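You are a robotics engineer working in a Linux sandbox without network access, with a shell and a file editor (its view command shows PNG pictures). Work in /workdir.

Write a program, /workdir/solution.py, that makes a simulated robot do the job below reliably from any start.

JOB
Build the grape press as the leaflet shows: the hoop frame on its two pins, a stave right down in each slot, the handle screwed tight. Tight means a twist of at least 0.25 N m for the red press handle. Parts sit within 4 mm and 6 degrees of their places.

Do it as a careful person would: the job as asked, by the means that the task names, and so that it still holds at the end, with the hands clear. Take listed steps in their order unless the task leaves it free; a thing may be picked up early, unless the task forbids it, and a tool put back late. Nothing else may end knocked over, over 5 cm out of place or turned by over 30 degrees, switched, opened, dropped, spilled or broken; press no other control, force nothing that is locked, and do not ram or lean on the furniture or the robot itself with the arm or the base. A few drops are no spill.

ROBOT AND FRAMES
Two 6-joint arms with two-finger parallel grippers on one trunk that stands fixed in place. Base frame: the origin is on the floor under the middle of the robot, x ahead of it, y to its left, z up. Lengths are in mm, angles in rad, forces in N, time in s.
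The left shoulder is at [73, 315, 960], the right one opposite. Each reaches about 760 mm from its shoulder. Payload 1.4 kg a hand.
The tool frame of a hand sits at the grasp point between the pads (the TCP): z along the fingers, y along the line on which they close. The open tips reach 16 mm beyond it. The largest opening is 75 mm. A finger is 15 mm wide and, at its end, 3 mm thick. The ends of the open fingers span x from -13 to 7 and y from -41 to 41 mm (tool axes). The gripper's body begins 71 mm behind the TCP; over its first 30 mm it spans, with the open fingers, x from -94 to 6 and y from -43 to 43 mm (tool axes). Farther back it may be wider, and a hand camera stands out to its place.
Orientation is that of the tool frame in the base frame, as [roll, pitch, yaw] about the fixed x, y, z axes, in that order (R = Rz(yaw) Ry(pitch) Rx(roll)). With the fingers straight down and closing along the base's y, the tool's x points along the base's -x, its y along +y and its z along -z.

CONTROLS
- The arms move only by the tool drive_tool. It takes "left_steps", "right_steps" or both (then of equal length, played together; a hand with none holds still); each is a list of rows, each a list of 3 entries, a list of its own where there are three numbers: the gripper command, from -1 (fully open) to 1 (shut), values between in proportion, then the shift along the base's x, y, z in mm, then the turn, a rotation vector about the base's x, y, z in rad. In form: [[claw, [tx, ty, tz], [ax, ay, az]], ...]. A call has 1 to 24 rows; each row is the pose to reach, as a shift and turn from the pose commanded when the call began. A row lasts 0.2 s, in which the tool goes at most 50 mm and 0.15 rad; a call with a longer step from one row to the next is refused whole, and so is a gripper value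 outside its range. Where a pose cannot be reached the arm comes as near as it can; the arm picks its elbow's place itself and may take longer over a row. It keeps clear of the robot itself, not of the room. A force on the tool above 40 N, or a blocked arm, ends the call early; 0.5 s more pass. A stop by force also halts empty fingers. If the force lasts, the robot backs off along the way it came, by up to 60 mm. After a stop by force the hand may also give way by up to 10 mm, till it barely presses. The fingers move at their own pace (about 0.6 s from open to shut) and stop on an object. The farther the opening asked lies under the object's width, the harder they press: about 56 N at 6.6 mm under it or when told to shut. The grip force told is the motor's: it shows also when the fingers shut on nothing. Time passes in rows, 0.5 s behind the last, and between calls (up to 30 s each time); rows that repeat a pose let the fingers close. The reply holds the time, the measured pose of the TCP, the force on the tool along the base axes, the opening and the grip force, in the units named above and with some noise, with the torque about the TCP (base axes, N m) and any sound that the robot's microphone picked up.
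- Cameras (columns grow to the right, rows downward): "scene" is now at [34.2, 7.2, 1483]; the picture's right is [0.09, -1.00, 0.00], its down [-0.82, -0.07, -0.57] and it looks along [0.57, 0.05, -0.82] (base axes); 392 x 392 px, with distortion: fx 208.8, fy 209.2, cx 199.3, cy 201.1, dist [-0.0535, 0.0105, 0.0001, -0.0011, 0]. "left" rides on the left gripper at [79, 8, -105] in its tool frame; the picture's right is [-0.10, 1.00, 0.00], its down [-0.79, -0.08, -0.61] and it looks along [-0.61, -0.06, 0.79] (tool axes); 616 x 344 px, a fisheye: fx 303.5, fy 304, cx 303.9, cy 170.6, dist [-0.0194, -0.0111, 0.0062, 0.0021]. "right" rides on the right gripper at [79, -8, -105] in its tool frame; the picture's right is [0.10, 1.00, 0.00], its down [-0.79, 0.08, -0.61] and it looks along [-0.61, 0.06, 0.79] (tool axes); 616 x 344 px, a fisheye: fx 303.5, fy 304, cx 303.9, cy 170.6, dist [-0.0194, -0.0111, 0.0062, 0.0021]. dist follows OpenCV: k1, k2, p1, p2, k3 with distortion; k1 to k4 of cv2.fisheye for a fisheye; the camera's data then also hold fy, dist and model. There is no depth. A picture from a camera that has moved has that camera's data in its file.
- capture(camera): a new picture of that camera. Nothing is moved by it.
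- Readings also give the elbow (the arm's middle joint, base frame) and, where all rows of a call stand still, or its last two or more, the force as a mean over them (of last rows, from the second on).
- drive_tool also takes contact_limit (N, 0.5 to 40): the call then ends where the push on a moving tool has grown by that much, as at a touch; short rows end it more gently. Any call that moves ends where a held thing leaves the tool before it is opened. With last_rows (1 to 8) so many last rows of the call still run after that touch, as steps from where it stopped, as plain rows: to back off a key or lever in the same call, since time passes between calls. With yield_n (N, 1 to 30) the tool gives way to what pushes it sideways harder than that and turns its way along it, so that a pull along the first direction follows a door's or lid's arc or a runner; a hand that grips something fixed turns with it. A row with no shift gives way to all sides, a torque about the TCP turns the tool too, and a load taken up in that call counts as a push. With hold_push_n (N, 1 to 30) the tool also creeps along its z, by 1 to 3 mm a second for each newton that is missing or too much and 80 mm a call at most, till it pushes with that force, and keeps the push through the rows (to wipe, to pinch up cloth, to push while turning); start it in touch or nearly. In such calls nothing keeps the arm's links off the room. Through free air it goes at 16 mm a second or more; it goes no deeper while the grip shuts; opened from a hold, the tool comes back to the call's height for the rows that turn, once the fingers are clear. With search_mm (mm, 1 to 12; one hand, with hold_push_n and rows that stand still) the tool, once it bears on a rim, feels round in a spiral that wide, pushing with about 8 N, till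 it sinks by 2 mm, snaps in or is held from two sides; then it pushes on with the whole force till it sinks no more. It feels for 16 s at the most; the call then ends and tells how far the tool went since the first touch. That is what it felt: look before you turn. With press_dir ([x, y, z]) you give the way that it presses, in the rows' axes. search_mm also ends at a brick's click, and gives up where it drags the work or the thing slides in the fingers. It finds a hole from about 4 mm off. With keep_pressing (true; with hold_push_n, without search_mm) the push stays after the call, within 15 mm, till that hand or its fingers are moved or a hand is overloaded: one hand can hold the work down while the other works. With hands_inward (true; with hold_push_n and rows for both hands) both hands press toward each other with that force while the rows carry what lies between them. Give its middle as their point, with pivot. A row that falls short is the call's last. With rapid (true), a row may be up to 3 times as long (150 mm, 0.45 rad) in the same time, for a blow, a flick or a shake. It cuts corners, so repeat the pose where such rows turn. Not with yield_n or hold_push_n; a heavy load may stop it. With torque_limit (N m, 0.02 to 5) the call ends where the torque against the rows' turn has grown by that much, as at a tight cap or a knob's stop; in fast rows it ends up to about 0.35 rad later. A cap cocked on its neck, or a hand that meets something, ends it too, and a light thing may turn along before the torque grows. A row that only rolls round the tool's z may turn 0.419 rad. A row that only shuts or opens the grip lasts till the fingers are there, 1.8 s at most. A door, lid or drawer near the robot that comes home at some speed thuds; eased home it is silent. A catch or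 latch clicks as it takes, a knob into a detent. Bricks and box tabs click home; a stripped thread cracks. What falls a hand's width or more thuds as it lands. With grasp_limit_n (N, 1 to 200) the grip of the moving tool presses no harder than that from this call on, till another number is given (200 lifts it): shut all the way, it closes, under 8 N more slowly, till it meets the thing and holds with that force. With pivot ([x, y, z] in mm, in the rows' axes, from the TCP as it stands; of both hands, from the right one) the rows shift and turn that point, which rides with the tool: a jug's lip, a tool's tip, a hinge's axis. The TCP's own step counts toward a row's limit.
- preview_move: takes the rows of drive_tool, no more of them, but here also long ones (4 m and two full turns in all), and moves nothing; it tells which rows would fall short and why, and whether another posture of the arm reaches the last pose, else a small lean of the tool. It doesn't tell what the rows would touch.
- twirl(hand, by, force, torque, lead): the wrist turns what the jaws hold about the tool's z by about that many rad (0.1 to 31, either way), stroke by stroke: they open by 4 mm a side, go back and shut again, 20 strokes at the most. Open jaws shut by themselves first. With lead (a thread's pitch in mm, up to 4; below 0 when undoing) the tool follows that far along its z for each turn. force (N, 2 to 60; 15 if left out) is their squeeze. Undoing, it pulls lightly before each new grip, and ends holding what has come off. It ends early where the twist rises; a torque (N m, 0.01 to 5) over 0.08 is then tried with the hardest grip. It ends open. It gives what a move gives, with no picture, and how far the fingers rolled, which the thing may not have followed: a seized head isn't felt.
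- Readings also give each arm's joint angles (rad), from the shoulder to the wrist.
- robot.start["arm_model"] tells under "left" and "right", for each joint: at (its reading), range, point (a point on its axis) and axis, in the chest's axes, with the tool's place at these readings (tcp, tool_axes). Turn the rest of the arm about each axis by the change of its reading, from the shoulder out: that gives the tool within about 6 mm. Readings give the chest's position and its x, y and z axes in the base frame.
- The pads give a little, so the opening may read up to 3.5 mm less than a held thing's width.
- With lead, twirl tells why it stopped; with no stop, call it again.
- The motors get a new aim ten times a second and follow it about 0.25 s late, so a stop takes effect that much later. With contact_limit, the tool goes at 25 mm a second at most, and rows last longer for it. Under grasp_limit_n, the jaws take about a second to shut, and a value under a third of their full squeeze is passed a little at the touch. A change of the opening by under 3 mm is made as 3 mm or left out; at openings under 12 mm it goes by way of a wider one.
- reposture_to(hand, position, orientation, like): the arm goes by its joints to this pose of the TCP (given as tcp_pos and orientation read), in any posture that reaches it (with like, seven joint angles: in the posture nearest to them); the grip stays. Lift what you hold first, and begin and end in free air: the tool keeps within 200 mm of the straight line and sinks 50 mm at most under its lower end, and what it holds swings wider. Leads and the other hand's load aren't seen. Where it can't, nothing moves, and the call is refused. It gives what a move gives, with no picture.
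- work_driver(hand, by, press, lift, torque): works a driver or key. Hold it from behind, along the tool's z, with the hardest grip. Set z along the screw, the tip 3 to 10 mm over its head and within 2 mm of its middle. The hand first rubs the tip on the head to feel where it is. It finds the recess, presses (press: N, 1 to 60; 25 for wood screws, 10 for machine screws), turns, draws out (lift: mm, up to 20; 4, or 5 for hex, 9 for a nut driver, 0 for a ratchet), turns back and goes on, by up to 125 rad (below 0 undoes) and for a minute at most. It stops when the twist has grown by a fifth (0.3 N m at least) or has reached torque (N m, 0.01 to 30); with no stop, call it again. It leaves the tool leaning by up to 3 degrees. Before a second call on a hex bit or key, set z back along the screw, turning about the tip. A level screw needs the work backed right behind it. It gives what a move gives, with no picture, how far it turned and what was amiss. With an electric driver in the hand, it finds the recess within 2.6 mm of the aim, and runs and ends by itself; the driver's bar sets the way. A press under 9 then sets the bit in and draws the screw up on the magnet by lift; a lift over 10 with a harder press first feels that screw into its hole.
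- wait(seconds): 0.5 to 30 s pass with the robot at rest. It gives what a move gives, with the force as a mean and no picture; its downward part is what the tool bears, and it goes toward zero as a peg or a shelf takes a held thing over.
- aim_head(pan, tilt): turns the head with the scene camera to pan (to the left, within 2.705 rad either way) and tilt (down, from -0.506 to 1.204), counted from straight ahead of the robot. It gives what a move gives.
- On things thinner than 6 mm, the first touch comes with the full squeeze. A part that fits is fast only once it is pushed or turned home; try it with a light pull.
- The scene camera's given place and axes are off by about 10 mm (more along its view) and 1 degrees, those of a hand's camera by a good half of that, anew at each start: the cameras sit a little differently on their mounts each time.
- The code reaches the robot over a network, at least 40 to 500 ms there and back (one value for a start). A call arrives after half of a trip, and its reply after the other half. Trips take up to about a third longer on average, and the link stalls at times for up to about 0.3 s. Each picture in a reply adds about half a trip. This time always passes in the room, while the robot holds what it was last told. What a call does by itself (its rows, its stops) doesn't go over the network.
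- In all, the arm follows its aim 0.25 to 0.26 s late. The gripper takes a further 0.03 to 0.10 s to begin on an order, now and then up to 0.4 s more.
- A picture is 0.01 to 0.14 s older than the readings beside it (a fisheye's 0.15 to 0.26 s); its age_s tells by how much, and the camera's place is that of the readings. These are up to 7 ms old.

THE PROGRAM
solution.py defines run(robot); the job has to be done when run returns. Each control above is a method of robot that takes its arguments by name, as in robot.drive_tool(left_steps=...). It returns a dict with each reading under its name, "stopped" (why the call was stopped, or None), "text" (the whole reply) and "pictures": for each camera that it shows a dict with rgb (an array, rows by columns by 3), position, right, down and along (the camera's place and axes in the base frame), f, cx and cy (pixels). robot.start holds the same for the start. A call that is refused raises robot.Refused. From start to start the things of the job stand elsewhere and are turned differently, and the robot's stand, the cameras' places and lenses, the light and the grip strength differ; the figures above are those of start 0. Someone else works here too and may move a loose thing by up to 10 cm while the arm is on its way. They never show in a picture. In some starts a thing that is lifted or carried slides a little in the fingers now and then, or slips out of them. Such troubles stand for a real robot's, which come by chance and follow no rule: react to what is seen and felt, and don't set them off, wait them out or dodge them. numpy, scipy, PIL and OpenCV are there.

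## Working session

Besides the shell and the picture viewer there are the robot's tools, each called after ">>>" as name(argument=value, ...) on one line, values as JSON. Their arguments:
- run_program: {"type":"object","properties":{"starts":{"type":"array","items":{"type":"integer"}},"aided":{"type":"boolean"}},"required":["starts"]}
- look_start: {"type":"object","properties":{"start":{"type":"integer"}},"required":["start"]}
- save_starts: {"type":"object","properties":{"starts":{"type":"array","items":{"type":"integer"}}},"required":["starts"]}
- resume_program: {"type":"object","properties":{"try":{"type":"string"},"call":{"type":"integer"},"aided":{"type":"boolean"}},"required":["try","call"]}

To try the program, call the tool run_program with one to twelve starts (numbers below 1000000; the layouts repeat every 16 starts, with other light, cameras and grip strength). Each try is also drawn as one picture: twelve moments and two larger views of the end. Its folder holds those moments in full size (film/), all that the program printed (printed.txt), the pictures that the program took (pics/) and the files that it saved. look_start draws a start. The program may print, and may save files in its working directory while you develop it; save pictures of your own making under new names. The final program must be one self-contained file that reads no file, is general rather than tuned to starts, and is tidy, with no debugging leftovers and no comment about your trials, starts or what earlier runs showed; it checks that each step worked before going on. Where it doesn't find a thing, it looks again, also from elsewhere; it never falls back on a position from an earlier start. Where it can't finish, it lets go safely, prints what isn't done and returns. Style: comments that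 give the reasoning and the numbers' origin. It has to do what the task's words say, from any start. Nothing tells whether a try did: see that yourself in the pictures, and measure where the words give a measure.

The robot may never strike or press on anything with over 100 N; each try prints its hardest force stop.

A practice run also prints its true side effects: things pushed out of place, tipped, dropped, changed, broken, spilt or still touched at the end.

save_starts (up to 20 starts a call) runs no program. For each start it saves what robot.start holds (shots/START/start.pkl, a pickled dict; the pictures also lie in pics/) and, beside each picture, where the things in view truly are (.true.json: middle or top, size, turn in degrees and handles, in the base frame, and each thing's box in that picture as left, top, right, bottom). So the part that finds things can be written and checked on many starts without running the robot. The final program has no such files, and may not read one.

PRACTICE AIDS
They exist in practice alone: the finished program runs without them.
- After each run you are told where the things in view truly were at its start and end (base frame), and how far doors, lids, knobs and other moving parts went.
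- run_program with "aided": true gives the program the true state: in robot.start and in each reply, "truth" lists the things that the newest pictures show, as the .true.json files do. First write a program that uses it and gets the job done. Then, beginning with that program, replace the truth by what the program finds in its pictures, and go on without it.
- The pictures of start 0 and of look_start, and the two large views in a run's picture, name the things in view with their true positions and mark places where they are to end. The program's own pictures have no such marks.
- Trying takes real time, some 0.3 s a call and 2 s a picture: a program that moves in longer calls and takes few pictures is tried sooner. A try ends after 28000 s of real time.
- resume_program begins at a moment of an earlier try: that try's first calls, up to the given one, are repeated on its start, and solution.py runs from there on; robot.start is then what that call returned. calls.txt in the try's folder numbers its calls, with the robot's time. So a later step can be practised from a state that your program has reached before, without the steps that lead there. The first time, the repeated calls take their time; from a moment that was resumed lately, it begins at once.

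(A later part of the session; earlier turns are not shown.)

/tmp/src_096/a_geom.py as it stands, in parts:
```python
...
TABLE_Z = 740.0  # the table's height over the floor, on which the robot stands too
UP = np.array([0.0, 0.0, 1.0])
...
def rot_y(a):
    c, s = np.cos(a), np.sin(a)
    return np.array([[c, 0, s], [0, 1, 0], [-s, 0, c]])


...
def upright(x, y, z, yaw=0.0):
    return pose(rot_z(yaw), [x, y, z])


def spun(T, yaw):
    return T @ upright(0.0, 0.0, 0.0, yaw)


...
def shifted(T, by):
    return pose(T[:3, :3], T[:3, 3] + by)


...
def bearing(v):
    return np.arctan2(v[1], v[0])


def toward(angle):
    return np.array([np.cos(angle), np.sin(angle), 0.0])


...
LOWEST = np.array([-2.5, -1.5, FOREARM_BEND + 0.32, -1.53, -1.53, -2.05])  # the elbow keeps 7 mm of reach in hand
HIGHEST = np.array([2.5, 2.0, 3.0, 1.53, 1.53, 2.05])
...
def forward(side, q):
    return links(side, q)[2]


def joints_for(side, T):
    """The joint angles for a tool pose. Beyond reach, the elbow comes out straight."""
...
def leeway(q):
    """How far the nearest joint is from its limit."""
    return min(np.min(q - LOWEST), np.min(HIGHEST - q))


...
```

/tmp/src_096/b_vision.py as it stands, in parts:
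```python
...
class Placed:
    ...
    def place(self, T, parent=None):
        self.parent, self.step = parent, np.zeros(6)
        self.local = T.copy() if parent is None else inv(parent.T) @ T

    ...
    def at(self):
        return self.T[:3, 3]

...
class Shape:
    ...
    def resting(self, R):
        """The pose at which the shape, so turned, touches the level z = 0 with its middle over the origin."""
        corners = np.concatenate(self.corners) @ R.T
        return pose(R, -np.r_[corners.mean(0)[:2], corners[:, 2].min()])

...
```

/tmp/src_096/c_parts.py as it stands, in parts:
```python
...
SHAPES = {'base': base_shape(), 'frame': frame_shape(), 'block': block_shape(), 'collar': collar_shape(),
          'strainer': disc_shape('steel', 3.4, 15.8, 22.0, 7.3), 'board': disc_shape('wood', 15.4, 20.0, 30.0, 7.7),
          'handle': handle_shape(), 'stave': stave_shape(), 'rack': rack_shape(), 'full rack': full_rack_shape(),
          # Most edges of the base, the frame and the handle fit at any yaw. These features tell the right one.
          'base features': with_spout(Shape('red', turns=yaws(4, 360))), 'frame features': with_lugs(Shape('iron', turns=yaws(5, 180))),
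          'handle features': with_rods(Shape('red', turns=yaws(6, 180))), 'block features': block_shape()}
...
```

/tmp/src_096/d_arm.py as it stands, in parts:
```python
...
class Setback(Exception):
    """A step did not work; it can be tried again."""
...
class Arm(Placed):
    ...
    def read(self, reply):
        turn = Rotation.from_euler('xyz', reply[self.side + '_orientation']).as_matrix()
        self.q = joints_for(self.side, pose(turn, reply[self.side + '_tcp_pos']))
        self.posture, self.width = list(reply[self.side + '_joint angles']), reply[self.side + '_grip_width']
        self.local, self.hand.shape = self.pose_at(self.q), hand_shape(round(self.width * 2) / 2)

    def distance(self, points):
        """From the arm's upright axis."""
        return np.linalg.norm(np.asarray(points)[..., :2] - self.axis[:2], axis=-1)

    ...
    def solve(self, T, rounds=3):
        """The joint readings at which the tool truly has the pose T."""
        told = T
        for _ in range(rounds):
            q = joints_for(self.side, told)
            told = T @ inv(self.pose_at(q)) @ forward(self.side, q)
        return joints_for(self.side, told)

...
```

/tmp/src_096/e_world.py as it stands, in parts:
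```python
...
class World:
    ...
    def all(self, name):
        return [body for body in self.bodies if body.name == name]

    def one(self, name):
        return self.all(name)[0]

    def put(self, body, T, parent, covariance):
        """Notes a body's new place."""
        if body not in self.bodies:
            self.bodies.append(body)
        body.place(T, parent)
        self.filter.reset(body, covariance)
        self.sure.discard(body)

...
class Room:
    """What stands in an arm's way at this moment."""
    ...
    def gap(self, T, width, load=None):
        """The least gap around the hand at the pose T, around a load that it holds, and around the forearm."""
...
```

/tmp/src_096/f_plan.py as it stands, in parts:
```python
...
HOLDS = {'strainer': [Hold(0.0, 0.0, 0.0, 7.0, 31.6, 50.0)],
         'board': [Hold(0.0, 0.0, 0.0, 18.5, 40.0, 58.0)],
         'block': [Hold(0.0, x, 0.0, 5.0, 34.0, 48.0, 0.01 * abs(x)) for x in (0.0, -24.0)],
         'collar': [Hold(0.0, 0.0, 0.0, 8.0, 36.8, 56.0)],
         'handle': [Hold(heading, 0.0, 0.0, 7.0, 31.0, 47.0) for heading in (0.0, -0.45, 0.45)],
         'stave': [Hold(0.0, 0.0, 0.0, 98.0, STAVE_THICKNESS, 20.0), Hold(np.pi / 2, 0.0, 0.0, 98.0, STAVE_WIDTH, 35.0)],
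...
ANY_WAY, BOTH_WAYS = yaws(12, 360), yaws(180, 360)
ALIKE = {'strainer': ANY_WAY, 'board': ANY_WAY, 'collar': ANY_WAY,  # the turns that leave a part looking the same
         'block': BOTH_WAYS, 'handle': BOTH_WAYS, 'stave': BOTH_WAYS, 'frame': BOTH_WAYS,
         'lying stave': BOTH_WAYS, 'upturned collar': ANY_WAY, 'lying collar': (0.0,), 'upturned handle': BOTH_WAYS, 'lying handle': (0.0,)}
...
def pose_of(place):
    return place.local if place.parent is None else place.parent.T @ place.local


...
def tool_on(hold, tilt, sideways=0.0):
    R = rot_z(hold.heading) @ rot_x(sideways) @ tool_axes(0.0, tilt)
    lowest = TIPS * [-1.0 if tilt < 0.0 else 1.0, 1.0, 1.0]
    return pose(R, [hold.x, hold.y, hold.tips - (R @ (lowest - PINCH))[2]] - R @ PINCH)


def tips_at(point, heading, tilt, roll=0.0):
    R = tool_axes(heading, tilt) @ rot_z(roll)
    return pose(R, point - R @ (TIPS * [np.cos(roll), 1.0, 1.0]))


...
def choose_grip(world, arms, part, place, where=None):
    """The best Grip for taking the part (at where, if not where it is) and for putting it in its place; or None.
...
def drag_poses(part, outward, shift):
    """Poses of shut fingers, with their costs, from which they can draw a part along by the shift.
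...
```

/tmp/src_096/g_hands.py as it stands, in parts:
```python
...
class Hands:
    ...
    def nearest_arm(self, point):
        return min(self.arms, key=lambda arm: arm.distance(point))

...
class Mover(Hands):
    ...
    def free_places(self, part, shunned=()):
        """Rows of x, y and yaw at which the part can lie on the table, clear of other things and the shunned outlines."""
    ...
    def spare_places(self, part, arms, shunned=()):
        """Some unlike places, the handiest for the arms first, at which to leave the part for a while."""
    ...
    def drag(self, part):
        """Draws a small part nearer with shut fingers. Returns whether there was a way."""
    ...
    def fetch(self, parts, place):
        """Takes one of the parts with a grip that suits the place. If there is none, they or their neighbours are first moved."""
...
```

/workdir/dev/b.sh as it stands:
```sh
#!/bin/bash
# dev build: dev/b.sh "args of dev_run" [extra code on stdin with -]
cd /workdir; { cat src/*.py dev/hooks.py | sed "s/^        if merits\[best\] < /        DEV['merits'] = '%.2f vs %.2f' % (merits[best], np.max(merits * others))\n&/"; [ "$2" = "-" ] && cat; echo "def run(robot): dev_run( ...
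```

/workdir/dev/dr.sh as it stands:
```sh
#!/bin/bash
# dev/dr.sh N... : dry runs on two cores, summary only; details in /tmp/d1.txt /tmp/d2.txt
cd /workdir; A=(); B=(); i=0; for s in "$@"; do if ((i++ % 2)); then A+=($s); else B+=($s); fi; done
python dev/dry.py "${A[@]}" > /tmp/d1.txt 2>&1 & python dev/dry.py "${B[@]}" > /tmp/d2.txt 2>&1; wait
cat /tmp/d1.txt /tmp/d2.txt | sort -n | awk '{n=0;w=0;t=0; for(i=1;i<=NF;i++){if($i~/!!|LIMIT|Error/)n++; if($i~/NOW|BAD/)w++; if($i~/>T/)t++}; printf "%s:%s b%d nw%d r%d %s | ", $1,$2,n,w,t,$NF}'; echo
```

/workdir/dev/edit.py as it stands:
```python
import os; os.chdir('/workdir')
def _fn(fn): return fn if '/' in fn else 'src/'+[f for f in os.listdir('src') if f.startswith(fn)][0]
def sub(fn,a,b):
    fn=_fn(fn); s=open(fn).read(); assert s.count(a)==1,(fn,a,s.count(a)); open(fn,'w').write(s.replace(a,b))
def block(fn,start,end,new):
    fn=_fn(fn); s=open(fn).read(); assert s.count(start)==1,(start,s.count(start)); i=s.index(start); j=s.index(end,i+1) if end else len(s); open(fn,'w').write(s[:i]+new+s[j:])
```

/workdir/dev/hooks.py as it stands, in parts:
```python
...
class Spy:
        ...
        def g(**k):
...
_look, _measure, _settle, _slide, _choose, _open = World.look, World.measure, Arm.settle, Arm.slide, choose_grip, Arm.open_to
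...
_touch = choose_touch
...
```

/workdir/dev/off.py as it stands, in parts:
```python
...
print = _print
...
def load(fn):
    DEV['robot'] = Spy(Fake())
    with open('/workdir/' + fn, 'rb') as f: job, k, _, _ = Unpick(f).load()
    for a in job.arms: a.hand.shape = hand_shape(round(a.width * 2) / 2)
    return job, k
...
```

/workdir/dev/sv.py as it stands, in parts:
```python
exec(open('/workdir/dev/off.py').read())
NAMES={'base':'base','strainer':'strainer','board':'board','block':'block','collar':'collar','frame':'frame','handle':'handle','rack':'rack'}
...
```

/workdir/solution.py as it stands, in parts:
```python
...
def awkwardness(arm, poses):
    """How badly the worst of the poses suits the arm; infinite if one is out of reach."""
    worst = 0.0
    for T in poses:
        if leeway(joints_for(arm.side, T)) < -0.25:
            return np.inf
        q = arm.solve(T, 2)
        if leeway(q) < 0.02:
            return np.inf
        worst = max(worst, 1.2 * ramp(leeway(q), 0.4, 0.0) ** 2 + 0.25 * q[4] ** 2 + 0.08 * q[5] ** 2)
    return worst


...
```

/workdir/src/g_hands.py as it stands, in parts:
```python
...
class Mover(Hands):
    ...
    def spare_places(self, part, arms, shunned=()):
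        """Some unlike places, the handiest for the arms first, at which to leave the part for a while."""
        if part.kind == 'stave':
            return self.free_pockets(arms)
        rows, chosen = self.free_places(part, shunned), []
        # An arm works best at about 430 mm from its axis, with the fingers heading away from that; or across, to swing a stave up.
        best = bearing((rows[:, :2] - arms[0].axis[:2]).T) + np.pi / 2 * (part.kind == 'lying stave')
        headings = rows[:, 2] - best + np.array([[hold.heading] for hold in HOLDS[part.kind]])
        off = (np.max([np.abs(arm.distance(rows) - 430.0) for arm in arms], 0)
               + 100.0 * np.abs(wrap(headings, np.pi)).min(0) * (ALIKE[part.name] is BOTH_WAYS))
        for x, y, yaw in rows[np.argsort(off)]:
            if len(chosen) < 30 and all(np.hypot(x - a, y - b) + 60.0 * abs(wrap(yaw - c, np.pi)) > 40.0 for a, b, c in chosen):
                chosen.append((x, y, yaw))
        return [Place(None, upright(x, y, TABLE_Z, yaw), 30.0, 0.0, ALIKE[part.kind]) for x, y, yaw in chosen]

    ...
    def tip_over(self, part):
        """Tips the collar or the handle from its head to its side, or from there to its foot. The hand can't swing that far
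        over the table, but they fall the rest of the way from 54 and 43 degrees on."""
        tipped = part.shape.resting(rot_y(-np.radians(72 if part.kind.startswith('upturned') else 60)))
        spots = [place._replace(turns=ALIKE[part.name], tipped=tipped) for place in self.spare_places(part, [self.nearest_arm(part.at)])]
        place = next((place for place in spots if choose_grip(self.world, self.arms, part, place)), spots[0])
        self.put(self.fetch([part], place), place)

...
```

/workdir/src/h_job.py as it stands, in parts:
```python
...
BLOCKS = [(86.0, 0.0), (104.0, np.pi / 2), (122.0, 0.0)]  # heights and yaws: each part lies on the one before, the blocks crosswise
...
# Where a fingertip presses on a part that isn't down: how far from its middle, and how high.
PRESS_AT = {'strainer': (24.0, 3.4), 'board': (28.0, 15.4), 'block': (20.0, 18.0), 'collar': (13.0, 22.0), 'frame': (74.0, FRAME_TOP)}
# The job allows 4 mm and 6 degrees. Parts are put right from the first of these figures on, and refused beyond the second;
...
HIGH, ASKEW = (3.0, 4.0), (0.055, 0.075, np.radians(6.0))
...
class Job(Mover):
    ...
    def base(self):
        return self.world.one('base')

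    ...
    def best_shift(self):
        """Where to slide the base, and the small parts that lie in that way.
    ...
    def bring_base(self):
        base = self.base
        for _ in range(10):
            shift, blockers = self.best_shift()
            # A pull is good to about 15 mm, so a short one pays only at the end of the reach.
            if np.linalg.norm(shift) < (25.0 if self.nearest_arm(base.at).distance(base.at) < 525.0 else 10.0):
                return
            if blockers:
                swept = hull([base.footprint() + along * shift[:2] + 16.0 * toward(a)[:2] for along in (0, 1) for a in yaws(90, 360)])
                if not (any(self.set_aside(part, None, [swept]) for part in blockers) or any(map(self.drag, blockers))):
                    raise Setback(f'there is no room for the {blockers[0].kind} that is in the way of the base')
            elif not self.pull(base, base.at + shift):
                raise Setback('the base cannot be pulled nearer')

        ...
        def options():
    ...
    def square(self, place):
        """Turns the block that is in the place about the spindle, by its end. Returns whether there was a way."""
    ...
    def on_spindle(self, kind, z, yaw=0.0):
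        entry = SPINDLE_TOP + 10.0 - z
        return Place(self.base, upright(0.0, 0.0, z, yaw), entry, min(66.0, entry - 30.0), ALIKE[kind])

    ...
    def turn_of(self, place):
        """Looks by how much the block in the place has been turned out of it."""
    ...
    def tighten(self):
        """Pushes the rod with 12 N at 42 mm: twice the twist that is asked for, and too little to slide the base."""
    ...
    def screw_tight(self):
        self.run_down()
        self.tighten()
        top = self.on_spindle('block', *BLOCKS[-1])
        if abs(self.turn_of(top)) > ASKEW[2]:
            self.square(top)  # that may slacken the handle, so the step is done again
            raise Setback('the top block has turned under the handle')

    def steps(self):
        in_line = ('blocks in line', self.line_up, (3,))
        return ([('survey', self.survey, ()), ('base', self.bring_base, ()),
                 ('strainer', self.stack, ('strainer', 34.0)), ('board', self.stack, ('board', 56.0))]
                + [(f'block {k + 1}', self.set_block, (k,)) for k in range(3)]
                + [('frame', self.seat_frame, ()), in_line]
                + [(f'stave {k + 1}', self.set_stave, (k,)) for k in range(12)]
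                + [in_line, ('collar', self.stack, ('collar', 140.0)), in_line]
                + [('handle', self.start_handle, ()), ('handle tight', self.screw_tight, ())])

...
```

```bash
cd /workdir/dev && sed -n '1,/^class Arm/p' ../src/d_arm.py | sed -n 5,45p; sed -n '/    def pose_at/,/    def drive/p' ../src/d_arm.py | head -60; cat > /tmp/t369.py <<'E'
exec(open('/workdir/dev/off.py').read())
for run,ck in [('099_start369','ck01'),('099_start369','ck02')]+[(r.split('/')[-2],'ck02') for r in sorted(glob.glob('/workdir/runs/0[6-9]*/ck02.pkl')) if int(r.split('/')[-2].split('start')[1])%16==1][-4:]:
  try:
    job,k = load(f'runs/{run}/{ck}.pkl')
    w=job.world
    part=(w.all('strainer') or [g for g in w.ghosts if g.kind=='strainer'])[0]
    arm=job.nearest_arm(part.at); 
    outward = bearing(part.at - arm.axis)
    shift=-50*toward(outward)
    res=[]
    for cost,T in drag_poses(part, outward, shift):
        poses=[T, shifted(T, 20.0 * UP), shifted(T, 45.0 * UP), shifted(T, shift / 2), shifted(T, shift)]
        lw=[leeway(arm.solve(P,2)) for P in poses]; l0=[leeway(joints_for(arm.side,P)) for P in poses]
        res.append((min(lw), min(l0), np.degrees(np.arccos(-T[2,2])), cost))
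    res.sort(reverse=True)
    T=tips_at(part.at-120*toward(outward),outward,.7); q=arm.solve(T)
    print(run, ck, part.at[:2], '%.0f'%arm.distance(part.at), 'reading-model', forward(arm.side,q)[:3,3]-T[:3,3], ' '.join('(%.2f %.2f t%.0f c%.1f)'%r for r in res[:4]))
  except Exception as e: print(run, repr(e))
E
python /tmp/t369.py
```

```text
# ----------------------------------------------------------------------------------------------

STIFFNESS = np.array([80e3, 80e3, 80e3, 10e3, 10e3, 10e3])  # N mm per rad of a joint's lag, from lag against force
# By how much friction holds each joint behind its command, turning backward and forward, as measured at rest.
LAGS = np.array([[-3.0, -13.0, -9.0, -1.0, -5.5, -5.0], [4.0, 11.5, 2.5, 4.5, 4.5, 3.0]]) * 1e-3
RUN_UP = np.array([10.0, 0.0, 0.0, 0.0, 9.0, 9.0]) * 1e-3  # more than the backlash of the joints that bear no weight
# An arm's errors, sized from comparing its readings with its camera: the six joints' zeros; the sag of three joints;
# two links' lengths and the sideways offset; a step at the tool; a step at the shoulder; and a rest that is local.
REST_ERROR = np.array([0.5, 0.5, 0.5, 2e-3, 2e-3, 2e-3])
ERROR_SIZE = np.r_[0.01, 0.02, 0.02, 0.055, 0.025, 0.035, 0.01, 0.01, 0.01, 3.0, 3.0, 3.0,
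                   1.0, 1.0, 3.0, 6e-3, 6e-3, 1e-3, 12.0, 6.0, 7.0, 8e-3, 8e-3, 1e-3, REST_ERROR]
NO_WRENCH = np.zeros(6)


class Setback(Exception):
    """A step did not work; it can be tried again."""


def wrench_of(force, lever=(0.0, 0.0, 0.0)):
    """The wrench of a force that acts lever away from the TCP."""
    return np.r_[force, np.cross(lever, force)]


def true_pose(side, q, errors):
    upper, fore, hand = np.sin(np.cumsum(q[1:4]) - [0.0, FOREARM_BEND, 0.0])
    q = q + errors[:6]
    q[1:4] += errors[6:9] * [0.6 * upper + 0.4 * fore, fore, hand]  # sag grows with the weight's lever
    elbow, wrist, T = links(side, q)
    shoulder = ARM_AXIS[side] + rot_z(q[0]) @ SHOULDER
    T[:3, 3] += errors[9:12] @ [(elbow - shoulder) / UPPER_ARM, (wrist - elbow) / FOREARM, toward(q[0] + np.pi / 2)]
    T = shifted(T @ moved(np.eye(4), errors[12:18]), -shoulder)
    return moved(shifted(moved(np.eye(4), errors[18:24]) @ T, shoulder), errors[24:])


class Arm(Placed):
    def pose_at(self, q):
        return true_pose(self.side, q, self.errors)

    def slopes(self):
        return slopes(lambda errors: true_pose(self.side, self.q, errors), self.errors)

    def correct(self, change):
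        self.errors = self.errors + change
        self.local = self.pose_at(self.q)

    def solve(self, T, rounds=3):
        """The joint readings at which the tool truly has the pose T."""
        told = T
        for _ in range(rounds):
            q = joints_for(self.side, told)
            told = T @ inv(self.pose_at(q)) @ forward(self.side, q)
        return joints_for(self.side, told)

    def forget(self):
        """Rows count from the pose last commanded, which is unknown at first, after a stop and after a push by force."""
        self.aim, self.led, self.commanded, self.in_step = self.q, self.q, forward(self.side, self.q), False

    def resync(self):
        """Makes the commanded pose known again, if need be: it becomes the present one, which also ends any push."""
        if not self.in_step:
            self.forget()
            turn = Rotation.from_matrix(self.commanded[:3, :3]).as_euler('xyz')
            with contextlib.suppress(self.robot.Refused):
                self.on_reply(self.robot.reposture_to(hand=self.side, position=self.commanded[:3, 3].tolist(),
                                                      orientation=turn.tolist(), like=self.posture))
                self.in_step = True

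    def drive(self, steps, **options):
099_start369 ck01 [ 778.8 -102.7] 745 reading-model [-22.   -2.7  -3.7] (0.14 -0.32 t67 c2.5) (0.14 -0.32 t67 c2.5) (0.03 -0.32 t62 c2.4) (0.03 -0.32 t62 c2.4)
099_start369 ck02 [ 777.8 -102.3] 745 reading-model [-20.9  -2.8  -3.7] (0.13 -0.32 t67 c2.5) (0.13 -0.32 t67 c2.5) (0.02 -0.32 t62 c2.4) (0.02 -0.32 t62 c2.4)
076_start241 ck02 [ 756.8 -107.3] 723 reading-model [ 2.   0.3 -3.3] (0.16 0.20 t67 c2.5) (0.16 0.20 t67 c2.5) (0.06 0.10 t62 c2.4) (0.05 0.10 t62 c2.4)
078_start257 ck02 [ 753.8 -106.4] 720 reading-model [ 2.2 -1.1 -4.3] (0.17 0.23 t67 c2.5) (0.17 0.23 t67 c2.5) (0.07 0.15 t62 c2.4) (0.06 0.15 t62 c2.4)
082_start289 ck02 [758.5 -98.3] 727 reading-model [-2.9 -8.1 -3.9] (0.18 0.13 t67 c2.5) (0.17 0.13 t67 c2.5) (0.08 0.02 t62 c2.4) (0.07 0.02 t62 c2.4)
099_start369 ck02 [ 777.8 -102.3] 745 reading-model [-20.9  -2.8  -3.7] (0.13 -0.32 t67 c2.5) (0.13 -0.32 t67 c2.5) (0.02 -0.32 t62 c2.4) (0.02 -0.32 t62 c2.4)
```

```bash
cd /workdir/dev && cat > /tmp/t367.py <<'E'
exec(open('/workdir/dev/off.py').read())
job,k = load('runs/099_start367/fail.pkl')
w=job.world; w.lean=.2
part=w.one('handle'); arm=job.nearest_arm(part.at); print(part.kind, part.at, np.degrees(part.yaw), arm.side, arm.errors[:6]*1e3, 'back', job.back)
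tipped = part.shape.resting(rot_y(-np.radians(72)))
spots = [place._replace(turns=ALIKE[part.name], tipped=tipped) for place in job.spare_places(part, [arm])]
room=Room(w,arm,ignore=[part,*w.arms])
def why(T,turns,G,lifts,op):
    out=[]
    for turn in turns:
        poses=[shifted(spun(T,turn)@G,l*UP) for l in lifts]
        qs=[arm.solve(P) for P in poses]; q=min(qs,key=leeway); j=np.argmin(np.minimum(q-LOWEST,HIGHEST-q))
        out.append((leeway(q),j,min(room.gap(P,op) for P in poses)))
    return '%5.2f j%d g%2.0f'%max(out)
tilts=np.radians([-42,-37,-31,-25,-18,-10,0,25,31,37,42,47,52,57])
for hold in HOLDS[part.kind]:
    print('heading',hold.heading)
    for t in tilts:
        G=tool_on(hold,t)
        print('%4.0f'%np.degrees(t),'take',why(part.T,BOTH_WAYS,G,(0,25,55),47),'|',' | '.join(why(pose_of(p),p.turns,tipped@G,(0,15,30),47) for p in spots[:12:3]))
print([(int(p.local[0,3]),int(p.local[1,3]),int(np.degrees(bearing(p.local[:3,0]))),int(arm.distance(p.local[:3,3]))) for p in spots])
E
python /tmp/t367.py; grep -n "LOWEST\b.*=\|HIGHEST\b.*=" ../src/*.py | head -3
```

```text
upturned handle [ 518.  -204.3  740. ] -0.09938925032755337 right [  8.6  11.   -2.7 -54.7 -18.7   1.3] back 571.5609665422678
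heading 0.0
 -42 take -0.62 j3 g14 |  0.93 j2 g12 |  0.92 j2 g12 |  0.95 j2 g12 |  0.84 j2 g12
 -37 take -0.56 j3 g17 |  0.83 j2 g12 |  0.83 j2 g12 |  0.85 j2 g12 |  0.75 j2 g12
 -31 take -0.48 j3 g17 |  0.72 j2 g11 |  0.72 j2 g11 |  0.74 j2 g11 |  0.64 j2 g11
 -25 take -0.41 j3 g17 |  0.62 j2 g11 |  0.62 j2 g11 |  0.64 j2 g11 |  0.54 j2 g11
 -18 take -0.32 j2 g17 |  0.52 j2 g 1 |  0.52 j2 g 1 |  0.54 j2 g 1 |  0.44 j2 g 1
 -10 take -0.32 j2 g17 |  0.43 j2 g-20 |  0.42 j2 g-20 |  0.44 j2 g-20 |  0.35 j2 g-20
   0 take  0.14 j2 g17 |  0.02 j3 g-46 |  0.02 j3 g-46 |  0.04 j3 g-46 | -0.05 j3 g-46
  25 take  1.01 j3 g17 | -0.80 j3 g-102 | -0.81 j3 g-102 | -0.78 j3 g-102 | -0.89 j3 g-102
  31 take  1.19 j3 g17 | -0.93 j3 g-113 | -0.93 j3 g-113 | -0.91 j3 g-113 | -1.01 j3 g-113
  37 take  1.06 j2 g17 | -1.02 j3 g-122 | -1.03 j3 g-122 | -1.01 j3 g-122 | -1.11 j3 g-122
  42 take  0.96 j2 g17 | -1.09 j3 g-129 | -1.10 j3 g-129 | -1.08 j3 g-129 | -1.17 j3 g-129
  47 take  0.87 j2 g17 | -1.15 j3 g-136 | -1.16 j3 g-136 | -1.14 j3 g-136 | -1.23 j3 g-136
  52 take  0.80 j2 g12 | -1.20 j3 g-141 | -1.21 j3 g-141 | -1.19 j3 g-141 | -1.28 j3 g-141
  57 take  0.73 j2 g-1 | -1.24 j3 g-150 | -1.24 j3 g-150 | -1.23 j3 g-150 | -1.31 j3 g-150
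heading 3.141592653589793
 -42 take -0.62 j3 g14 | -1.09 j5 g-167 | -1.03 j5 g-167 | -1.03 j5 g-167 | -1.03 j5 g-167
 -37 take -0.56 j3 g17 | -1.09 j5 g-148 | -1.03 j5 g-148 | -1.04 j5 g-148 | -1.04 j5 g-148
 -31 take -0.48 j3 g17 | -1.09 j5 g-124 | -1.05 j5 g-125 | -1.05 j5 g-125 | -1.06 j5 g-125
 -25 take -0.41 j3 g17 | -1.09 j5 g-100 | -1.06 j5 g-100 | -1.07 j5 g-100 | -1.08 j5 g-100
 -18 take -0.32 j2 g17 | -1.09 j5 g-70 | -1.08 j5 g-70 | -1.09 j5 g-70 | -1.08 j5 g-70
 -10 take -0.32 j2 g17 | -1.05 j3 g-58 | -1.04 j3 g-58 | -1.05 j3 g-58 | -1.04 j3 g-58
   0 take  0.14 j2 g17 | -0.93 j3 g-42 | -0.93 j3 g-42 | -0.93 j3 g-42 | -0.93 j3 g-42
  25 take  1.01 j3 g17 | -0.64 j3 g 2 | -0.64 j3 g 2 | -0.64 j3 g 2 | -0.64 j3 g 2
  31 take  1.19 j3 g17 | -0.57 j3 g13 | -0.57 j3 g13 | -0.57 j3 g13 | -0.57 j3 g13
  37 take  1.06 j2 g17 | -0.50 j3 g14 | -0.49 j3 g14 | -0.49 j3 g14 | -0.49 j3 g14
  42 take  0.96 j2 g17 | -0.43 j3 g14 | -0.43 j3 g14 | -0.43 j3 g14 | -0.43 j3 g14
  47 take  0.87 j2 g17 | -0.37 j3 g14 | -0.37 j3 g14 | -0.37 j3 g14 | -0.37 j3 g14
  52 take  0.80 j2 g12 | -0.32 j2 g14 | -0.32 j2 g14 | -0.32 j2 g14 | -0.32 j2 g14
  57 take  0.73 j2 g-1 | -0.32 j2 g14 | -0.32 j2 g14 | -0.32 j2 g14 | -0.32 j2 g14
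[(490, -300, 0, 430), (460, -450, 160, 427), (460, -150, 20, 427), (475, -195, 20, 428), (475, -405, 160, 428), (490, -255, 0, 432), (490, -345, 0, 432), (430, -90, 40, 425), (445, -495, 140, 431), (430, -120, 20, 411), (430, -480, 160, 411), (490, -390, 0, 439), (490, -210, 0, 439), (475, -240, 20, 419), (475, -360, 160, 419), (460, -120, 40, 438), (475, -435, 0, 436), (475, -165, 0, 436), (505, -165, 20, 465), (505, -435, 160, 465), (490, -480, 160, 466), (490, -120, 20, 466), (505, -270, 20, 446), (505, -330, 160, 446), (430, -420, 160, 388), (430, -180, 20, 388), (475, -165, 40, 436), (475, -435, 140, 436), (535, -300, 0, 475), (445, -300, 0, 385)]
../src/a_geom.py:138:LOWEST = np.array([-2.5, -1.5, FOREARM_BEND + 0.32, -1.53, -1.53, -2.05])  # the elbow keeps 7 mm of reach in hand
../src/a_geom.py:139:HIGHEST = np.array([2.5, 2.0, 3.0, 1.53, 1.53, 2.05])
```

```bash
cd /workdir/dev && cat > /tmp/t367b.py <<'E'
exec(open('/tmp/t367.py').read().split('tilts=')[0])
rows=job.free_places(part); print('nearest free', np.sort(arm.distance(rows))[:3], 'top', job.top[np.argsort(arm.distance(job.top))[:3]])
hold=HOLDS[part.kind][0]
for d in range(280,520,25):
    P=upright(60+d,-300,TABLE_Z,0)
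    print(d,' | '.join(why(P,BOTH_WAYS,tool_on(hold,t),(0,25,55),47)+' put '+why(P,BOTH_WAYS,tipped@tool_on(hold,t),(0,15,30),47) for t in np.radians([-31,-25,-18])))
G=tool_on(hold,np.radians(-18)); print(room.gap(pose_of(spots[0])@tipped@G,47))
E
python /tmp/t367b.py; grep -n "def gap" -A32 ../src/*.py | cut -d- -f3- | head -50
```

```text
upturned handle [ 518.  -204.3  740. ] -0.09938925032755337 right [  8.6  11.   -2.7 -54.7 -18.7   1.3] back 571.5609665422678
nearest free [310.  310.  310.4] top [[ 377.8 -243.6]
 [ 380.5 -253.5]
 [ 380.5 -233.5]]
280  0.09 j3 g17 put  0.09 j2 g-28 |  0.21 j3 g17 put  0.00 j2 g-31 |  0.36 j3 g17 put -0.09 j2 g-32
305  0.00 j3 g17 put  0.19 j2 g-3 |  0.13 j3 g17 put  0.10 j2 g-6 |  0.29 j3 g17 put  0.01 j2 g-7
330 -0.11 j3 g17 put  0.29 j2 g11 |  0.04 j3 g17 put  0.20 j2 g11 |  0.21 j3 g17 put  0.11 j2 g 1
355 -0.26 j3 g17 put  0.40 j2 g11 | -0.07 j3 g17 put  0.30 j2 g11 |  0.13 j3 g17 put  0.21 j2 g 1
380 -0.50 j3 g17 put  0.50 j2 g11 | -0.25 j3 g17 put  0.41 j2 g11 |  0.01 j3 g17 put  0.31 j2 g 1
405 -0.50 j3 g17 put  0.61 j2 g11 | -0.43 j3 g17 put  0.51 j2 g11 | -0.17 j3 g17 put  0.42 j2 g 1
430 -0.49 j3 g17 put  0.72 j2 g11 | -0.42 j3 g17 put  0.62 j2 g11 | -0.33 j3 g17 put  0.52 j2 g 1
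455 -0.49 j3 g17 put  0.84 j2 g11 | -0.42 j3 g17 put  0.73 j2 g11 | -0.33 j3 g17 put  0.63 j2 g 1
480 -0.49 j3 g17 put  0.96 j2 g11 | -0.41 j3 g17 put  0.85 j2 g11 | -0.32 j2 g17 put  0.74 j2 g 1
505 -0.48 j3 g17 put  1.08 j2 g11 | -0.41 j3 g17 put  0.97 j2 g11 | -0.32 j2 g17 put  0.86 j2 g 1
1.3202053601960415
../src/e_world.py:260:    def gap_beside(self, body):
        """How far a body is from the nearest other thing on the table."""
        return min(other.shape.distance(apply(inv(other.T) @ body.T, body.shape.points)).min() for other in self.standing() if other is not body)

    def likeliest(self, view, body, riders, middle, radius):
        """Seeks a body on the table by its colour, and checks the likely places by their edges. Returns the best: (match, pose)."""
        group, screens = [body] + riders, [other for other in self.screens() if not other.rides_on(body)]
        # At the table's edge, a grey part stands out from the floor behind it only half as well as from the top.
        former, best, merit = body.T, (0.0, None), 0.1 if self.lenient else 0.2
        rough = doubt(9.0, 1.5, 0.4, 7.0)
        shape = SHAPES['full rack'] if body.kind == 'rack' and len(riders) > 8 else body.shape
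        for score, T in find(view, shape, screens + self.ghosts * (not view.fisheye), middle, radius, self.table()):
            for guess in guesses(body.kind, T, view):
                body.place(guess)
                search(view, group, screens + group, doubt(16.0, 1.5, 0.4, 8.0) if len(body.shape.points) > 200 else rough)
                match = track(view, group, screens + group, rough / 9.0 + PROP_DOUBT * is_propped(guess))[0]
                rests = not is_propped(guess) or abs(self.gap_beside(body)) < 4.0
                if rests and match > (0.6 if view.fisheye and body.name in (*SMALL, 'stave') else 0.45) and score * match > merit:
                    best, merit = (match, body.T if is_propped(guess) else upright(*body.at[:2], TABLE_Z, body.yaw)), score * match
        body.place(former)
        return best

    def locate(self, view, body, middle, radius):
        """Seeks a body within the radius of the middle, in each way that it may lie. Returns whether it is found."""
        riders = [other for other in self.bodies if other is not body and other.rides_on(body)]
        found = [(0.0, None, body.kind)]
        for kind in self.lies(view, body):
            body.kind, body.shape = kind, SHAPES[kind]
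            found.append((*self.likeliest(view, body, riders, middle, radius), kind))
        _, best, kind = max(found, key=lambda entry: entry[0])
        body.kind, body.shape = kind, SHAPES[kind]
        if best is None:
            return False

../src/e_world.py:387:    def gap(self, T, width, load=None):
        """The least gap around the hand at the pose T, around a load that it holds, and around the forearm."""
        spheres = hand_spheres(round(width))
        if load is not None:
            points = apply(load.local, load.shape.points[::2])
            spheres = np.r_[spheres, np.c_[points, np.zeros(len(points))]]
        forearm = np.linspace(*links(self.arm.side, joints_for(self.arm.side, T))[:2], 9)
        P, radii = apply(T, spheres[:, :3]), spheres[:, 3]
        return min(self.gap_around(P, radii), np.min(off_trunk(P) - radii), self.gap_around(forearm, np.full(9, 50.0)))

../src/e_world.py:397:    def gap_around(self, P, radii):
        gap = min(self.AMPLE, np.min(P[:, 2] - radii) - TABLE_Z)
        low, high = (P - radii[:, None]).min(0), (P + radii[:, None]).max(0)
        apart = np.linalg.norm(self.middles - np.clip(self.middles, low, high), axis=1) - self.radii
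        for k in np.flatnonzero(apart < gap):
            shape, local = self.things[k].shape, apply(self.backs[k], P)
```

```bash
cd /workdir && python - <<'E'
exec(open('/workdir/dev/edit.py').read())
sub('f','''        if leeway(joints_for(arm.side, T)) < -0.25:
            return np.inf
        q = arm.solve(T, 2)''','''        q = arm.solve(T, 2)''')
sub('g','''        for x, y, yaw in rows[np.argsort(off)]:
            if len(chosen) < 30 and''','''        many = 30 if part.kind == part.name else 90  # the wrist may have the swing for a fallen part only 100 mm nearer
        for x, y, yaw in rows[np.argsort(off)]:
            if len(chosen) < many and''')
sub('h','''        base = self.base
        for _ in range(10):
            shift, blockers = self.best_shift()
            # A pull is good to about 15 mm, so a short one pays only at the end of the reach.
            if np.linalg.norm(shift) < (25.0 if self.nearest_arm(base.at).distance(base.at) < 525.0 else 10.0):
                return
''','''        base, short_pulls = self.base, 0
        for _ in range(10):
            shift, blockers = self.best_shift()
            # A pull is good to about 15 mm, so short ones pay only at the end of the reach, and only twice.
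            if np.linalg.norm(shift) < (25.0 if self.nearest_arm(base.at).distance(base.at) < 525.0 or short_pulls == 2 else 10.0):
                return
            short_pulls += np.linalg.norm(shift) < 25.0 and not blockers
''')
sub('h','''        self.tighten()
        top = self.on_spindle('block', *BLOCKS[-1])
        if abs(self.turn_of(top)) > ASKEW[2]:
            self.square(top)  # that may slacken the handle, so the step is done again
            raise Setback('the top block has turned under the handle')
''','''        self.tighten()

    def check_top_block(self):
        """Only looks, for under the tight handle a block can't be turned without force."""
        if abs(self.turn_of(self.on_spindle('block', *BLOCKS[-1]))) > ASKEW[2]:
            raise Setback('the top block has turned under the handle')
''')
sub('h','''('handle tight', self.screw_tight, ())])''','''('handle tight', self.screw_tight, ()), ('top block in line', self.check_top_block, ())])''')
E
cat > /tmp/t2.py <<'E'
exec(open('/workdir/dev/off.py').read())
import time
job,k = load('runs/099_start367/fail.pkl'); w=job.world; w.lean=.2
part=w.one('handle'); arm=job.nearest_arm(part.at)
t=time.time()
tipped = part.shape.resting(rot_y(-np.radians(72)))
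spots = [place._replace(turns=ALIKE[part.name], tipped=tipped) for place in job.spare_places(part, [arm])]
place = next((place for place in spots if _choose(w, job.arms, part, place)), spots[0]); print('direct', place is not spots[0], time.time()-t)
for i,b in enumerate(job.spare_places(part,[arm,arm])):
    g=_choose(w,[arm],part,place,where=pose_of(b))
    if g: print(i,b.local[:2,3],'%.0f'%arm.distance(b.local[:3,3]),'tilt %.0f'%np.degrees(np.arccos(-g.G[2,2])), bool(_choose(w,job.arms,part,b)))
print(time.time()-t)
job,k = load('runs/099_start369/ck02.pkl'); w=job.world
job.touch=lambda part,options,width,ignore=(): print(_touch(w,options(),width,ignore))
job.drag(w.one('strainer'))
E
python /tmp/t2.py; dev/dr.sh 0 1 2 3 4 5 6 7 8 9 10 11 12 13 14 15
```

```text
direct False 9.066370248794556
56 [ 400. -150.] 372 tilt 18 True
57 [ 400. -450.] 372 tilt 18 True
60 [ 430. -225.] 378 tilt 18 True
61 [ 430. -375.] 378 tilt 18 True
16.45688271522522
(<__main__.Arm object at 0x7fdb6f777a80>, array([[   0.1,    0.5,    0.9,  789.1],
       [   1. ,   -0. ,   -0.1, -109.8],
       [  -0. ,    0.9,   -0.5,  763.6],
       [   0. ,    0. ,    0. ,    1. ]]), array([-47.3,  16.3,  -0. ]))
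0:12s b0 nw0 r2 crankL40 | 1:19s b0 nw0 r3 crankL40 | 2:9s b0 nw0 r1 crankL40 | 3:13s b0 nw0 r1 crankL40 | 4:8s b0 nw0 r0 crankL40 | 5:11s b0 nw0 r2 crankR40 | 6:11s b0 nw0 r1 crankL40 | 7:8s b0 nw0 r0 crankL40 | 8:11s b0 nw0 r1 crankL40 | 9:8s b0 nw0 r0 crankR40 | 10:11s b0 nw0 r1 crankL40 | 11:26s b0 nw0 r1 crankR40 | 12:13s b0 nw0 r2 crankR40 | 13:10s b0 nw0 r1 crankL40 | 14:8s b0 nw0 r0 crankL40 | 15:11s b0 nw0 r1 crankL40 | 
```

```bash
cd /workdir && python - <<'E'
exec(open('/workdir/dev/edit.py').read())
sub('g','''        many = 30 if part.kind == part.name else 90  # the wrist may have the swing for a fallen part only 100 mm nearer
        for x, y, yaw in rows[np.argsort(off)]:
            if len(chosen) < many and''','''        for x, y, yaw in rows[np.argsort(off)]:
            if len(chosen) < 30 and''')
sub('g','''        off = (np.max([np.abs(arm.distance(rows) - 430.0) for arm in arms], 0)
''','''        far = 430.0 if part.kind in (part.name, 'lying stave') else 355.0  # only nearer can the fingers lean back to tip a part over
        off = (np.max([np.abs(arm.distance(rows) - far) for arm in arms], 0)
''')
E
cat > /tmp/t3.py <<'E'
import sys
exec(open('/workdir/dev/off.py').read())
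for run in sys.argv[1:]:
  job,k = load(f'runs/099_start{run}/ck22.pkl'); w=job.world; w.lean=.2
  for kind in ('upturned handle','lying handle','upturned collar','lying collar'):
    part=w.one(kind.split()[1]); arm=job.nearest_arm(part.at); T0=part.T.copy()
    part.kind,part.shape=kind,SHAPES[kind]; out=[]
    for e in (-0.11,0.0,0.11):
        e0=arm.errors.copy(); arm.errors[3]=e
        tipped = part.shape.resting(rot_y(-np.radians(72 if kind[0]=='u' else 60)))
        spots = [place._replace(turns=ALIKE[part.name], tipped=tipped) for place in job.spare_places(part, [arm])]
        place = next((place for place in spots[:30:4] if _choose(w, [arm], part, place)), None)
        if place is not None: out.append('direct')
        else:
            hit=next(((i,b) for i,b in enumerate(job.spare_places(part,[arm,arm])) if _choose(w,[arm],part,spots[0],where=pose_of(b)) and _choose(w,[arm],part,b)),None)
            out.append('via%d@%.0f'%(hit[0],arm.distance(hit[1].local[:3,3])) if hit else 'NONE' if _choose(w,job.arms,part,None) else 'stuck')
        arm.errors=e0
    print(run,kind,'%.0f'%arm.distance(part.at),'near %.0f'%arm.distance(job.free_places(part)).min(),out,flush=True)
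    part.kind,part.shape=part.name,SHAPES[part.name]
E
(timeout 250 python /tmp/t3.py 367 364 372 > /tmp/a.txt 2>&1 &  timeout 250 python /tmp/t3.py 368 371 373 > /tmp/b.txt 2>&1; wait); cat /tmp/a.txt /tmp/b.txt
```

```text
367 upturned handle 473 near 310 ['direct', 'direct', 'direct']
367 lying handle 473 near 310 ['direct', 'direct', 'direct']
367 upturned collar 343 near 310 ['direct', 'direct', 'direct']
367 lying collar 343 near 310 ['direct', 'direct', 'direct']
364 upturned handle 450 near 250 ['direct', 'direct', 'direct']
364 lying handle 450 near 250 ['direct', 'direct', 'direct']
364 upturned collar 624 near 250 ['direct', 'direct', 'direct']
364 lying collar 624 near 250 ['via0@355', 'via0@355', 'via0@355']
372 upturned handle 275 near 250 ['direct', 'direct', 'direct']
372 lying handle 275 near 250 ['via1@356', 'via1@356', 'via1@356']
372 upturned collar 386 near 261 ['direct', 'direct', 'direct']
372 lying collar 386 near 261 ['direct', 'direct', 'direct']
368 upturned handle 365 near 343 ['direct', 'direct', 'direct']
368 lying handle 365 near 340 ['direct', 'direct', 'direct']
368 upturned collar 514 near 355 ['direct', 'direct', 'direct']
368 lying collar 514 near 340 ['via0@355', 'via0@355', 'via0@355']
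371 upturned handle 406 near 355 ['direct', 'direct', 'direct']
371 lying handle 406 near 355 ['direct', 'direct', 'direct']
371 upturned collar 504 near 355 ['direct', 'direct', 'direct']
371 lying collar 504 near 355 ['via0@355', 'via0@355', 'via0@355']
373 upturned handle 359 near 295 ['direct', 'direct', 'direct']
373 lying handle 359 near 295 ['NONE', 'NONE', 'NONE']
373 upturned collar 431 near 295 ['direct', 'direct', 'direct']
373 lying collar 431 near 295 ['direct', 'direct', 'direct']
```

```bash
cd /workdir && python - <<'E'
exec(open('/workdir/dev/edit.py').read())
sub('g','''        place = next((place for place in spots if choose_grip(self.world, self.arms, part, place)), spots[0])
        self.put(self.fetch([part], place), place)''','''        # Best is a spot that it can be tipped onto from where it lies; else one that suits once it has been laid there.
        place = next((place for laid in (False, True) for place in spots
                      if choose_grip(self.world, self.arms, part, place, pose_of(place) if laid else None)), spots[0])
        self.put(self.fetch([part], place), place)''')
E
cat > /tmp/t3.py <<'E'
import sys
exec(open('/workdir/dev/off.py').read())
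for run in sys.argv[1:]:
  job,k = load(f'runs/099_start{run}/%s.pkl'%('fail' if run=='367' else 'ck22')); w=job.world; w.lean=.2
  for kind in ('upturned handle','lying handle'):
    part=w.one(kind.split()[1]); arm=job.nearest_arm(part.at); T0=part.T.copy()
    part.kind,part.shape=kind,SHAPES[kind]; out=[]
    for e,y in ((-0.11,0),(-0.055,0),(-0.11,1.5),(0.0,1.5)):
        e0=arm.errors.copy(); arm.errors[3]=e; part.place(spun(T0,y))
        tipped = part.shape.resting(rot_y(-np.radians(72 if kind[0]=='u' else 60)))
        spots = [place._replace(turns=ALIKE[part.name], tipped=tipped) for place in job.spare_places(part, [arm])]
        laid,place = next(((laid,place) for laid in (0,1) for place in spots[::1 if laid else 3] if _choose(w, [arm], part, place, pose_of(place) if laid else None)), (1,spots[0]))
        if not laid: out.append('direct')
        else:
            hit=next(((i,b) for i,b in enumerate(job.spare_places(part,[arm,arm])) if _choose(w,[arm],part,place,where=pose_of(b)) and _choose(w,[arm],part,b)),None)
            out.append('via%d@%.0f'%(hit[0],arm.distance(hit[1].local[:3,3])) if hit else 'NONE' if _choose(w,job.arms,part,None) else 'stuck')
        arm.errors=e0
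    part.place(T0)
    print(run,kind,'%.0f'%arm.distance(part.at),'near %.0f'%arm.distance(job.free_places(part)).min(),out,flush=True)
E
(timeout 250 python /tmp/t3.py 367 364 372 > /tmp/a.txt 2>&1 &  timeout 250 python /tmp/t3.py 368 371 373 > /tmp/b.txt 2>&1; wait); cat /tmp/a.txt /tmp/b.txt
```

```text
367 upturned handle 468 near 310 ['direct', 'direct', 'direct', 'direct']
367 lying handle 468 near 310 ['NONE', 'NONE', 'via1@356', 'via1@356']
364 upturned handle 450 near 250 ['direct', 'direct', 'direct', 'direct']
364 lying handle 450 near 250 ['direct', 'direct', 'direct', 'direct']
372 upturned handle 275 near 250 ['direct', 'direct', 'direct', 'direct']
372 lying handle 275 near 250 ['via1@356', 'via1@356', 'via1@356', 'direct']
368 upturned handle 365 near 343 ['direct', 'direct', 'direct', 'direct']
368 lying handle 365 near 340 ['direct', 'direct', 'direct', 'direct']
371 upturned handle 406 near 355 ['direct', 'direct', 'via0@355', 'direct']
371 lying handle 406 near 355 ['direct', 'direct', 'direct', 'direct']
373 upturned handle 359 near 295 ['direct', 'direct', 'direct', 'direct']
373 lying handle 359 near 295 ['NONE', 'NONE', 'direct', 'direct']
```

```bash
cd /workdir && cat > /tmp/t4.py <<'E'
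exec(open('/tmp/t367.py').read().split('tilts=')[0])
part.kind,part.shape='lying handle',SHAPES['lying handle']
tipped = part.shape.resting(rot_y(-np.radians(60)))
spots = [place._replace(turns=ALIKE[part.name], tipped=tipped) for place in job.spare_places(part, [arm])]
print([(int(p.local[0,3]),int(p.local[1,3]),int(np.degrees(bearing(p.local[:3,0]))),int(arm.distance(p.local[:3,3]))) for p in spots])
for hold in HOLDS[part.kind]:
    print('heading',hold.heading)
    for t in np.radians([-31,-25,-18,-10,0,37,42,47,52,57]):
        G=tool_on(hold,t)
        print('%4.0f'%np.degrees(t),'take',why(part.T,(0,),G,(0,25,55),47),'| laid',why(pose_of(spots[0]),(0,),G,(0,25,55),47),'| put',' | '.join(why(pose_of(p),p.turns,tipped@G,(0,15,30),47) for p in spots[:3]))
E
python /tmp/t4.py
```

```text
upturned handle [ 518.  -204.3  740. ] -0.09938925032755337 right [  8.6  11.   -2.7 -54.7 -18.7   1.3] back 571.5609665422678
[(415, -300, 0, 355), (400, -405, 160, 355), (400, -195, 20, 355), (385, -450, 160, 357), (385, -150, 20, 357), (415, -255, 0, 357), (415, -345, 0, 357), (400, -360, 160, 345), (400, -240, 20, 345), (370, -105, 20, 366), (415, -210, 0, 366), (415, -390, 0, 366), (430, -435, 160, 393), (430, -165, 20, 393), (400, -165, 40, 365), (400, -435, 140, 365), (430, -330, 160, 371), (430, -270, 20, 371), (385, -180, 0, 346), (385, -420, 0, 346), (370, -300, 0, 310), (460, -300, 0, 400), (400, -480, 140, 384), (400, -120, 40, 384), (445, -390, 160, 395), (445, -210, 20, 395), (370, -135, 0, 351), (370, -465, 0, 351), (400, -285, 160, 340), (400, -315, 20, 340)]
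heading 0.0
 -31 take -0.48 j3 g11 | laid -0.15 j3 g11 | put  0.62 j2 g-0 |  0.62 j2 g-0 |  0.62 j2 g-0
 -25 take -0.40 j3 g11 | laid  0.01 j3 g11 | put  0.51 j2 g-0 |  0.51 j2 g-0 |  0.51 j2 g-0
 -18 take -0.32 j2 g11 | laid  0.19 j3 g11 | put  0.39 j2 g-1 |  0.40 j2 g-1 |  0.40 j2 g-1
 -10 take -0.32 j2 g11 | laid  0.39 j3 g11 | put  0.28 j2 g-1 |  0.28 j2 g-1 |  0.28 j2 g-1
   0 take  0.27 j3 g11 | laid  0.64 j3 g11 | put  0.16 j2 g-27 |  0.16 j2 g-27 |  0.16 j2 g-27
  37 take  0.99 j2 g11 | laid  0.47 j2 g11 | put -1.18 j3 g-113 | -1.18 j3 g-113 | -1.18 j3 g-113
  42 take  0.90 j2 g11 | laid  0.38 j2 g11 | put -1.27 j3 g-122 | -1.26 j3 g-122 | -1.27 j3 g-122
  47 take  0.81 j2 g11 | laid  0.31 j2 g11 | put -1.34 j3 g-131 | -1.33 j3 g-131 | -1.34 j3 g-131
  52 take  0.74 j2 g 6 | laid  0.24 j2 g 6 | put -1.39 j3 g-138 | -1.39 j3 g-138 | -1.39 j3 g-138
  57 take  0.67 j2 g-7 | laid  0.17 j2 g-7 | put -1.44 j3 g-145 | -1.43 j3 g-145 | -1.43 j3 g-145
heading 3.141592653589793
 -31 take -0.83 j5 g11 | laid -1.08 j5 g11 | put -1.09 j5 g-84 | -1.09 j5 g-84 | -1.08 j5 g-84
 -25 take -0.83 j5 g11 | laid -1.08 j5 g11 | put -1.03 j3 g-72 | -1.03 j3 g-72 | -1.03 j3 g-72
 -18 take -0.83 j5 g11 | laid -1.08 j5 g11 | put -0.96 j3 g-62 | -0.96 j3 g-62 | -0.96 j3 g-62
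 -10 take -0.84 j5 g11 | laid -1.08 j5 g11 | put -0.87 j3 g-48 | -0.87 j3 g-48 | -0.87 j3 g-48
   0 take -0.85 j5 g11 | laid -1.08 j5 g11 | put -0.76 j3 g-32 | -0.76 j3 g-32 | -0.76 j3 g-32
  37 take -0.94 j5 g11 | laid -1.09 j5 g11 | put  0.02 j3 g 5 |  0.02 j3 g 5 |  0.02 j3 g 5
  42 take -0.95 j5 g11 | laid -1.09 j5 g11 | put  0.17 j3 g 5 |  0.17 j3 g 5 |  0.17 j3 g 5
  47 take -0.97 j5 g11 | laid -1.09 j5 g11 | put  0.32 j3 g 5 |  0.31 j3 g 5 |  0.32 j3 g 5
  52 take -0.98 j5 g 6 | laid -1.09 j5 g 6 | put  0.45 j3 g 6 |  0.45 j3 g 6 |  0.45 j3 g 6
  57 take -1.00 j5 g-7 | laid -1.09 j5 g-7 | put  0.59 j3 g 6 |  0.59 j3 g 6 |  0.59 j3 g 6
```

```bash
cd /workdir && python - <<'E'
exec(open('/workdir/dev/edit.py').read())
sub('g','''        spots = [place._replace(turns=ALIKE[part.name], tipped=tipped) for place in self.spare_places(part, [self.nearest_arm(part.at)])]''',
'''        spots = [place._replace(turns=ALIKE[part.name], tipped=tipped, slack=2.0)  # a finger may be as low as the part's foot
                 for place in self.spare_places(part, [self.nearest_arm(part.at)])]''')
E
sed -i 's/turns=ALIKE\[part.name\], tipped=tipped)/turns=ALIKE[part.name], tipped=tipped, slack=2.0)/' /tmp/t3.py; (timeout 250 python /tmp/t3.py 367 > /tmp/a.txt 2>&1 &  timeout 250 python /tmp/t3.py 373 > /tmp/b.txt 2>&1; wait); cat /tmp/a.txt /tmp/b.txt; grep -n "^Place" -B3 src/*.py | cut -c1-220; tail -4 runs/099_start367/calls.txt; dev/b.sh "resume='/workdir/runs/099_start367/fail.pkl'" - <<'E'
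_ds = dev_start
def dev_start(robot, resume=None):
    return _ds(robot, resume)[0], 24
E
```

```text
367 upturned handle 468 near 310 ['direct', 'direct', 'direct', 'direct']
367 lying handle 468 near 310 ['via0@355', 'via0@355', 'direct', 'direct']
373 upturned handle 359 near 295 ['direct', 'direct', 'direct', 'direct']
373 lying handle 359 near 295 ['direct', 'direct', 'direct', 'direct']
src/f_plan.py-48-# A part's place: its pose on a parent (None for the table); the height over it at which the part is still in
src/f_plan.py-49-# free air; the greatest height from which it may be let go; the turns that are equally right; by how much the
src/f_plan.py-50-# fingers may open there; and the pose within it of a part that is to be tipped over.
src/f_plan.py:51:Place = namedtuple('Place', 'parent local entry slack turns play tipped', defaults=[OPEN, np.eye(4)])
738 1560.0 s capture
739 1567.6 s capture
740 1567.8 s capture
741 1568.0 s capture
```

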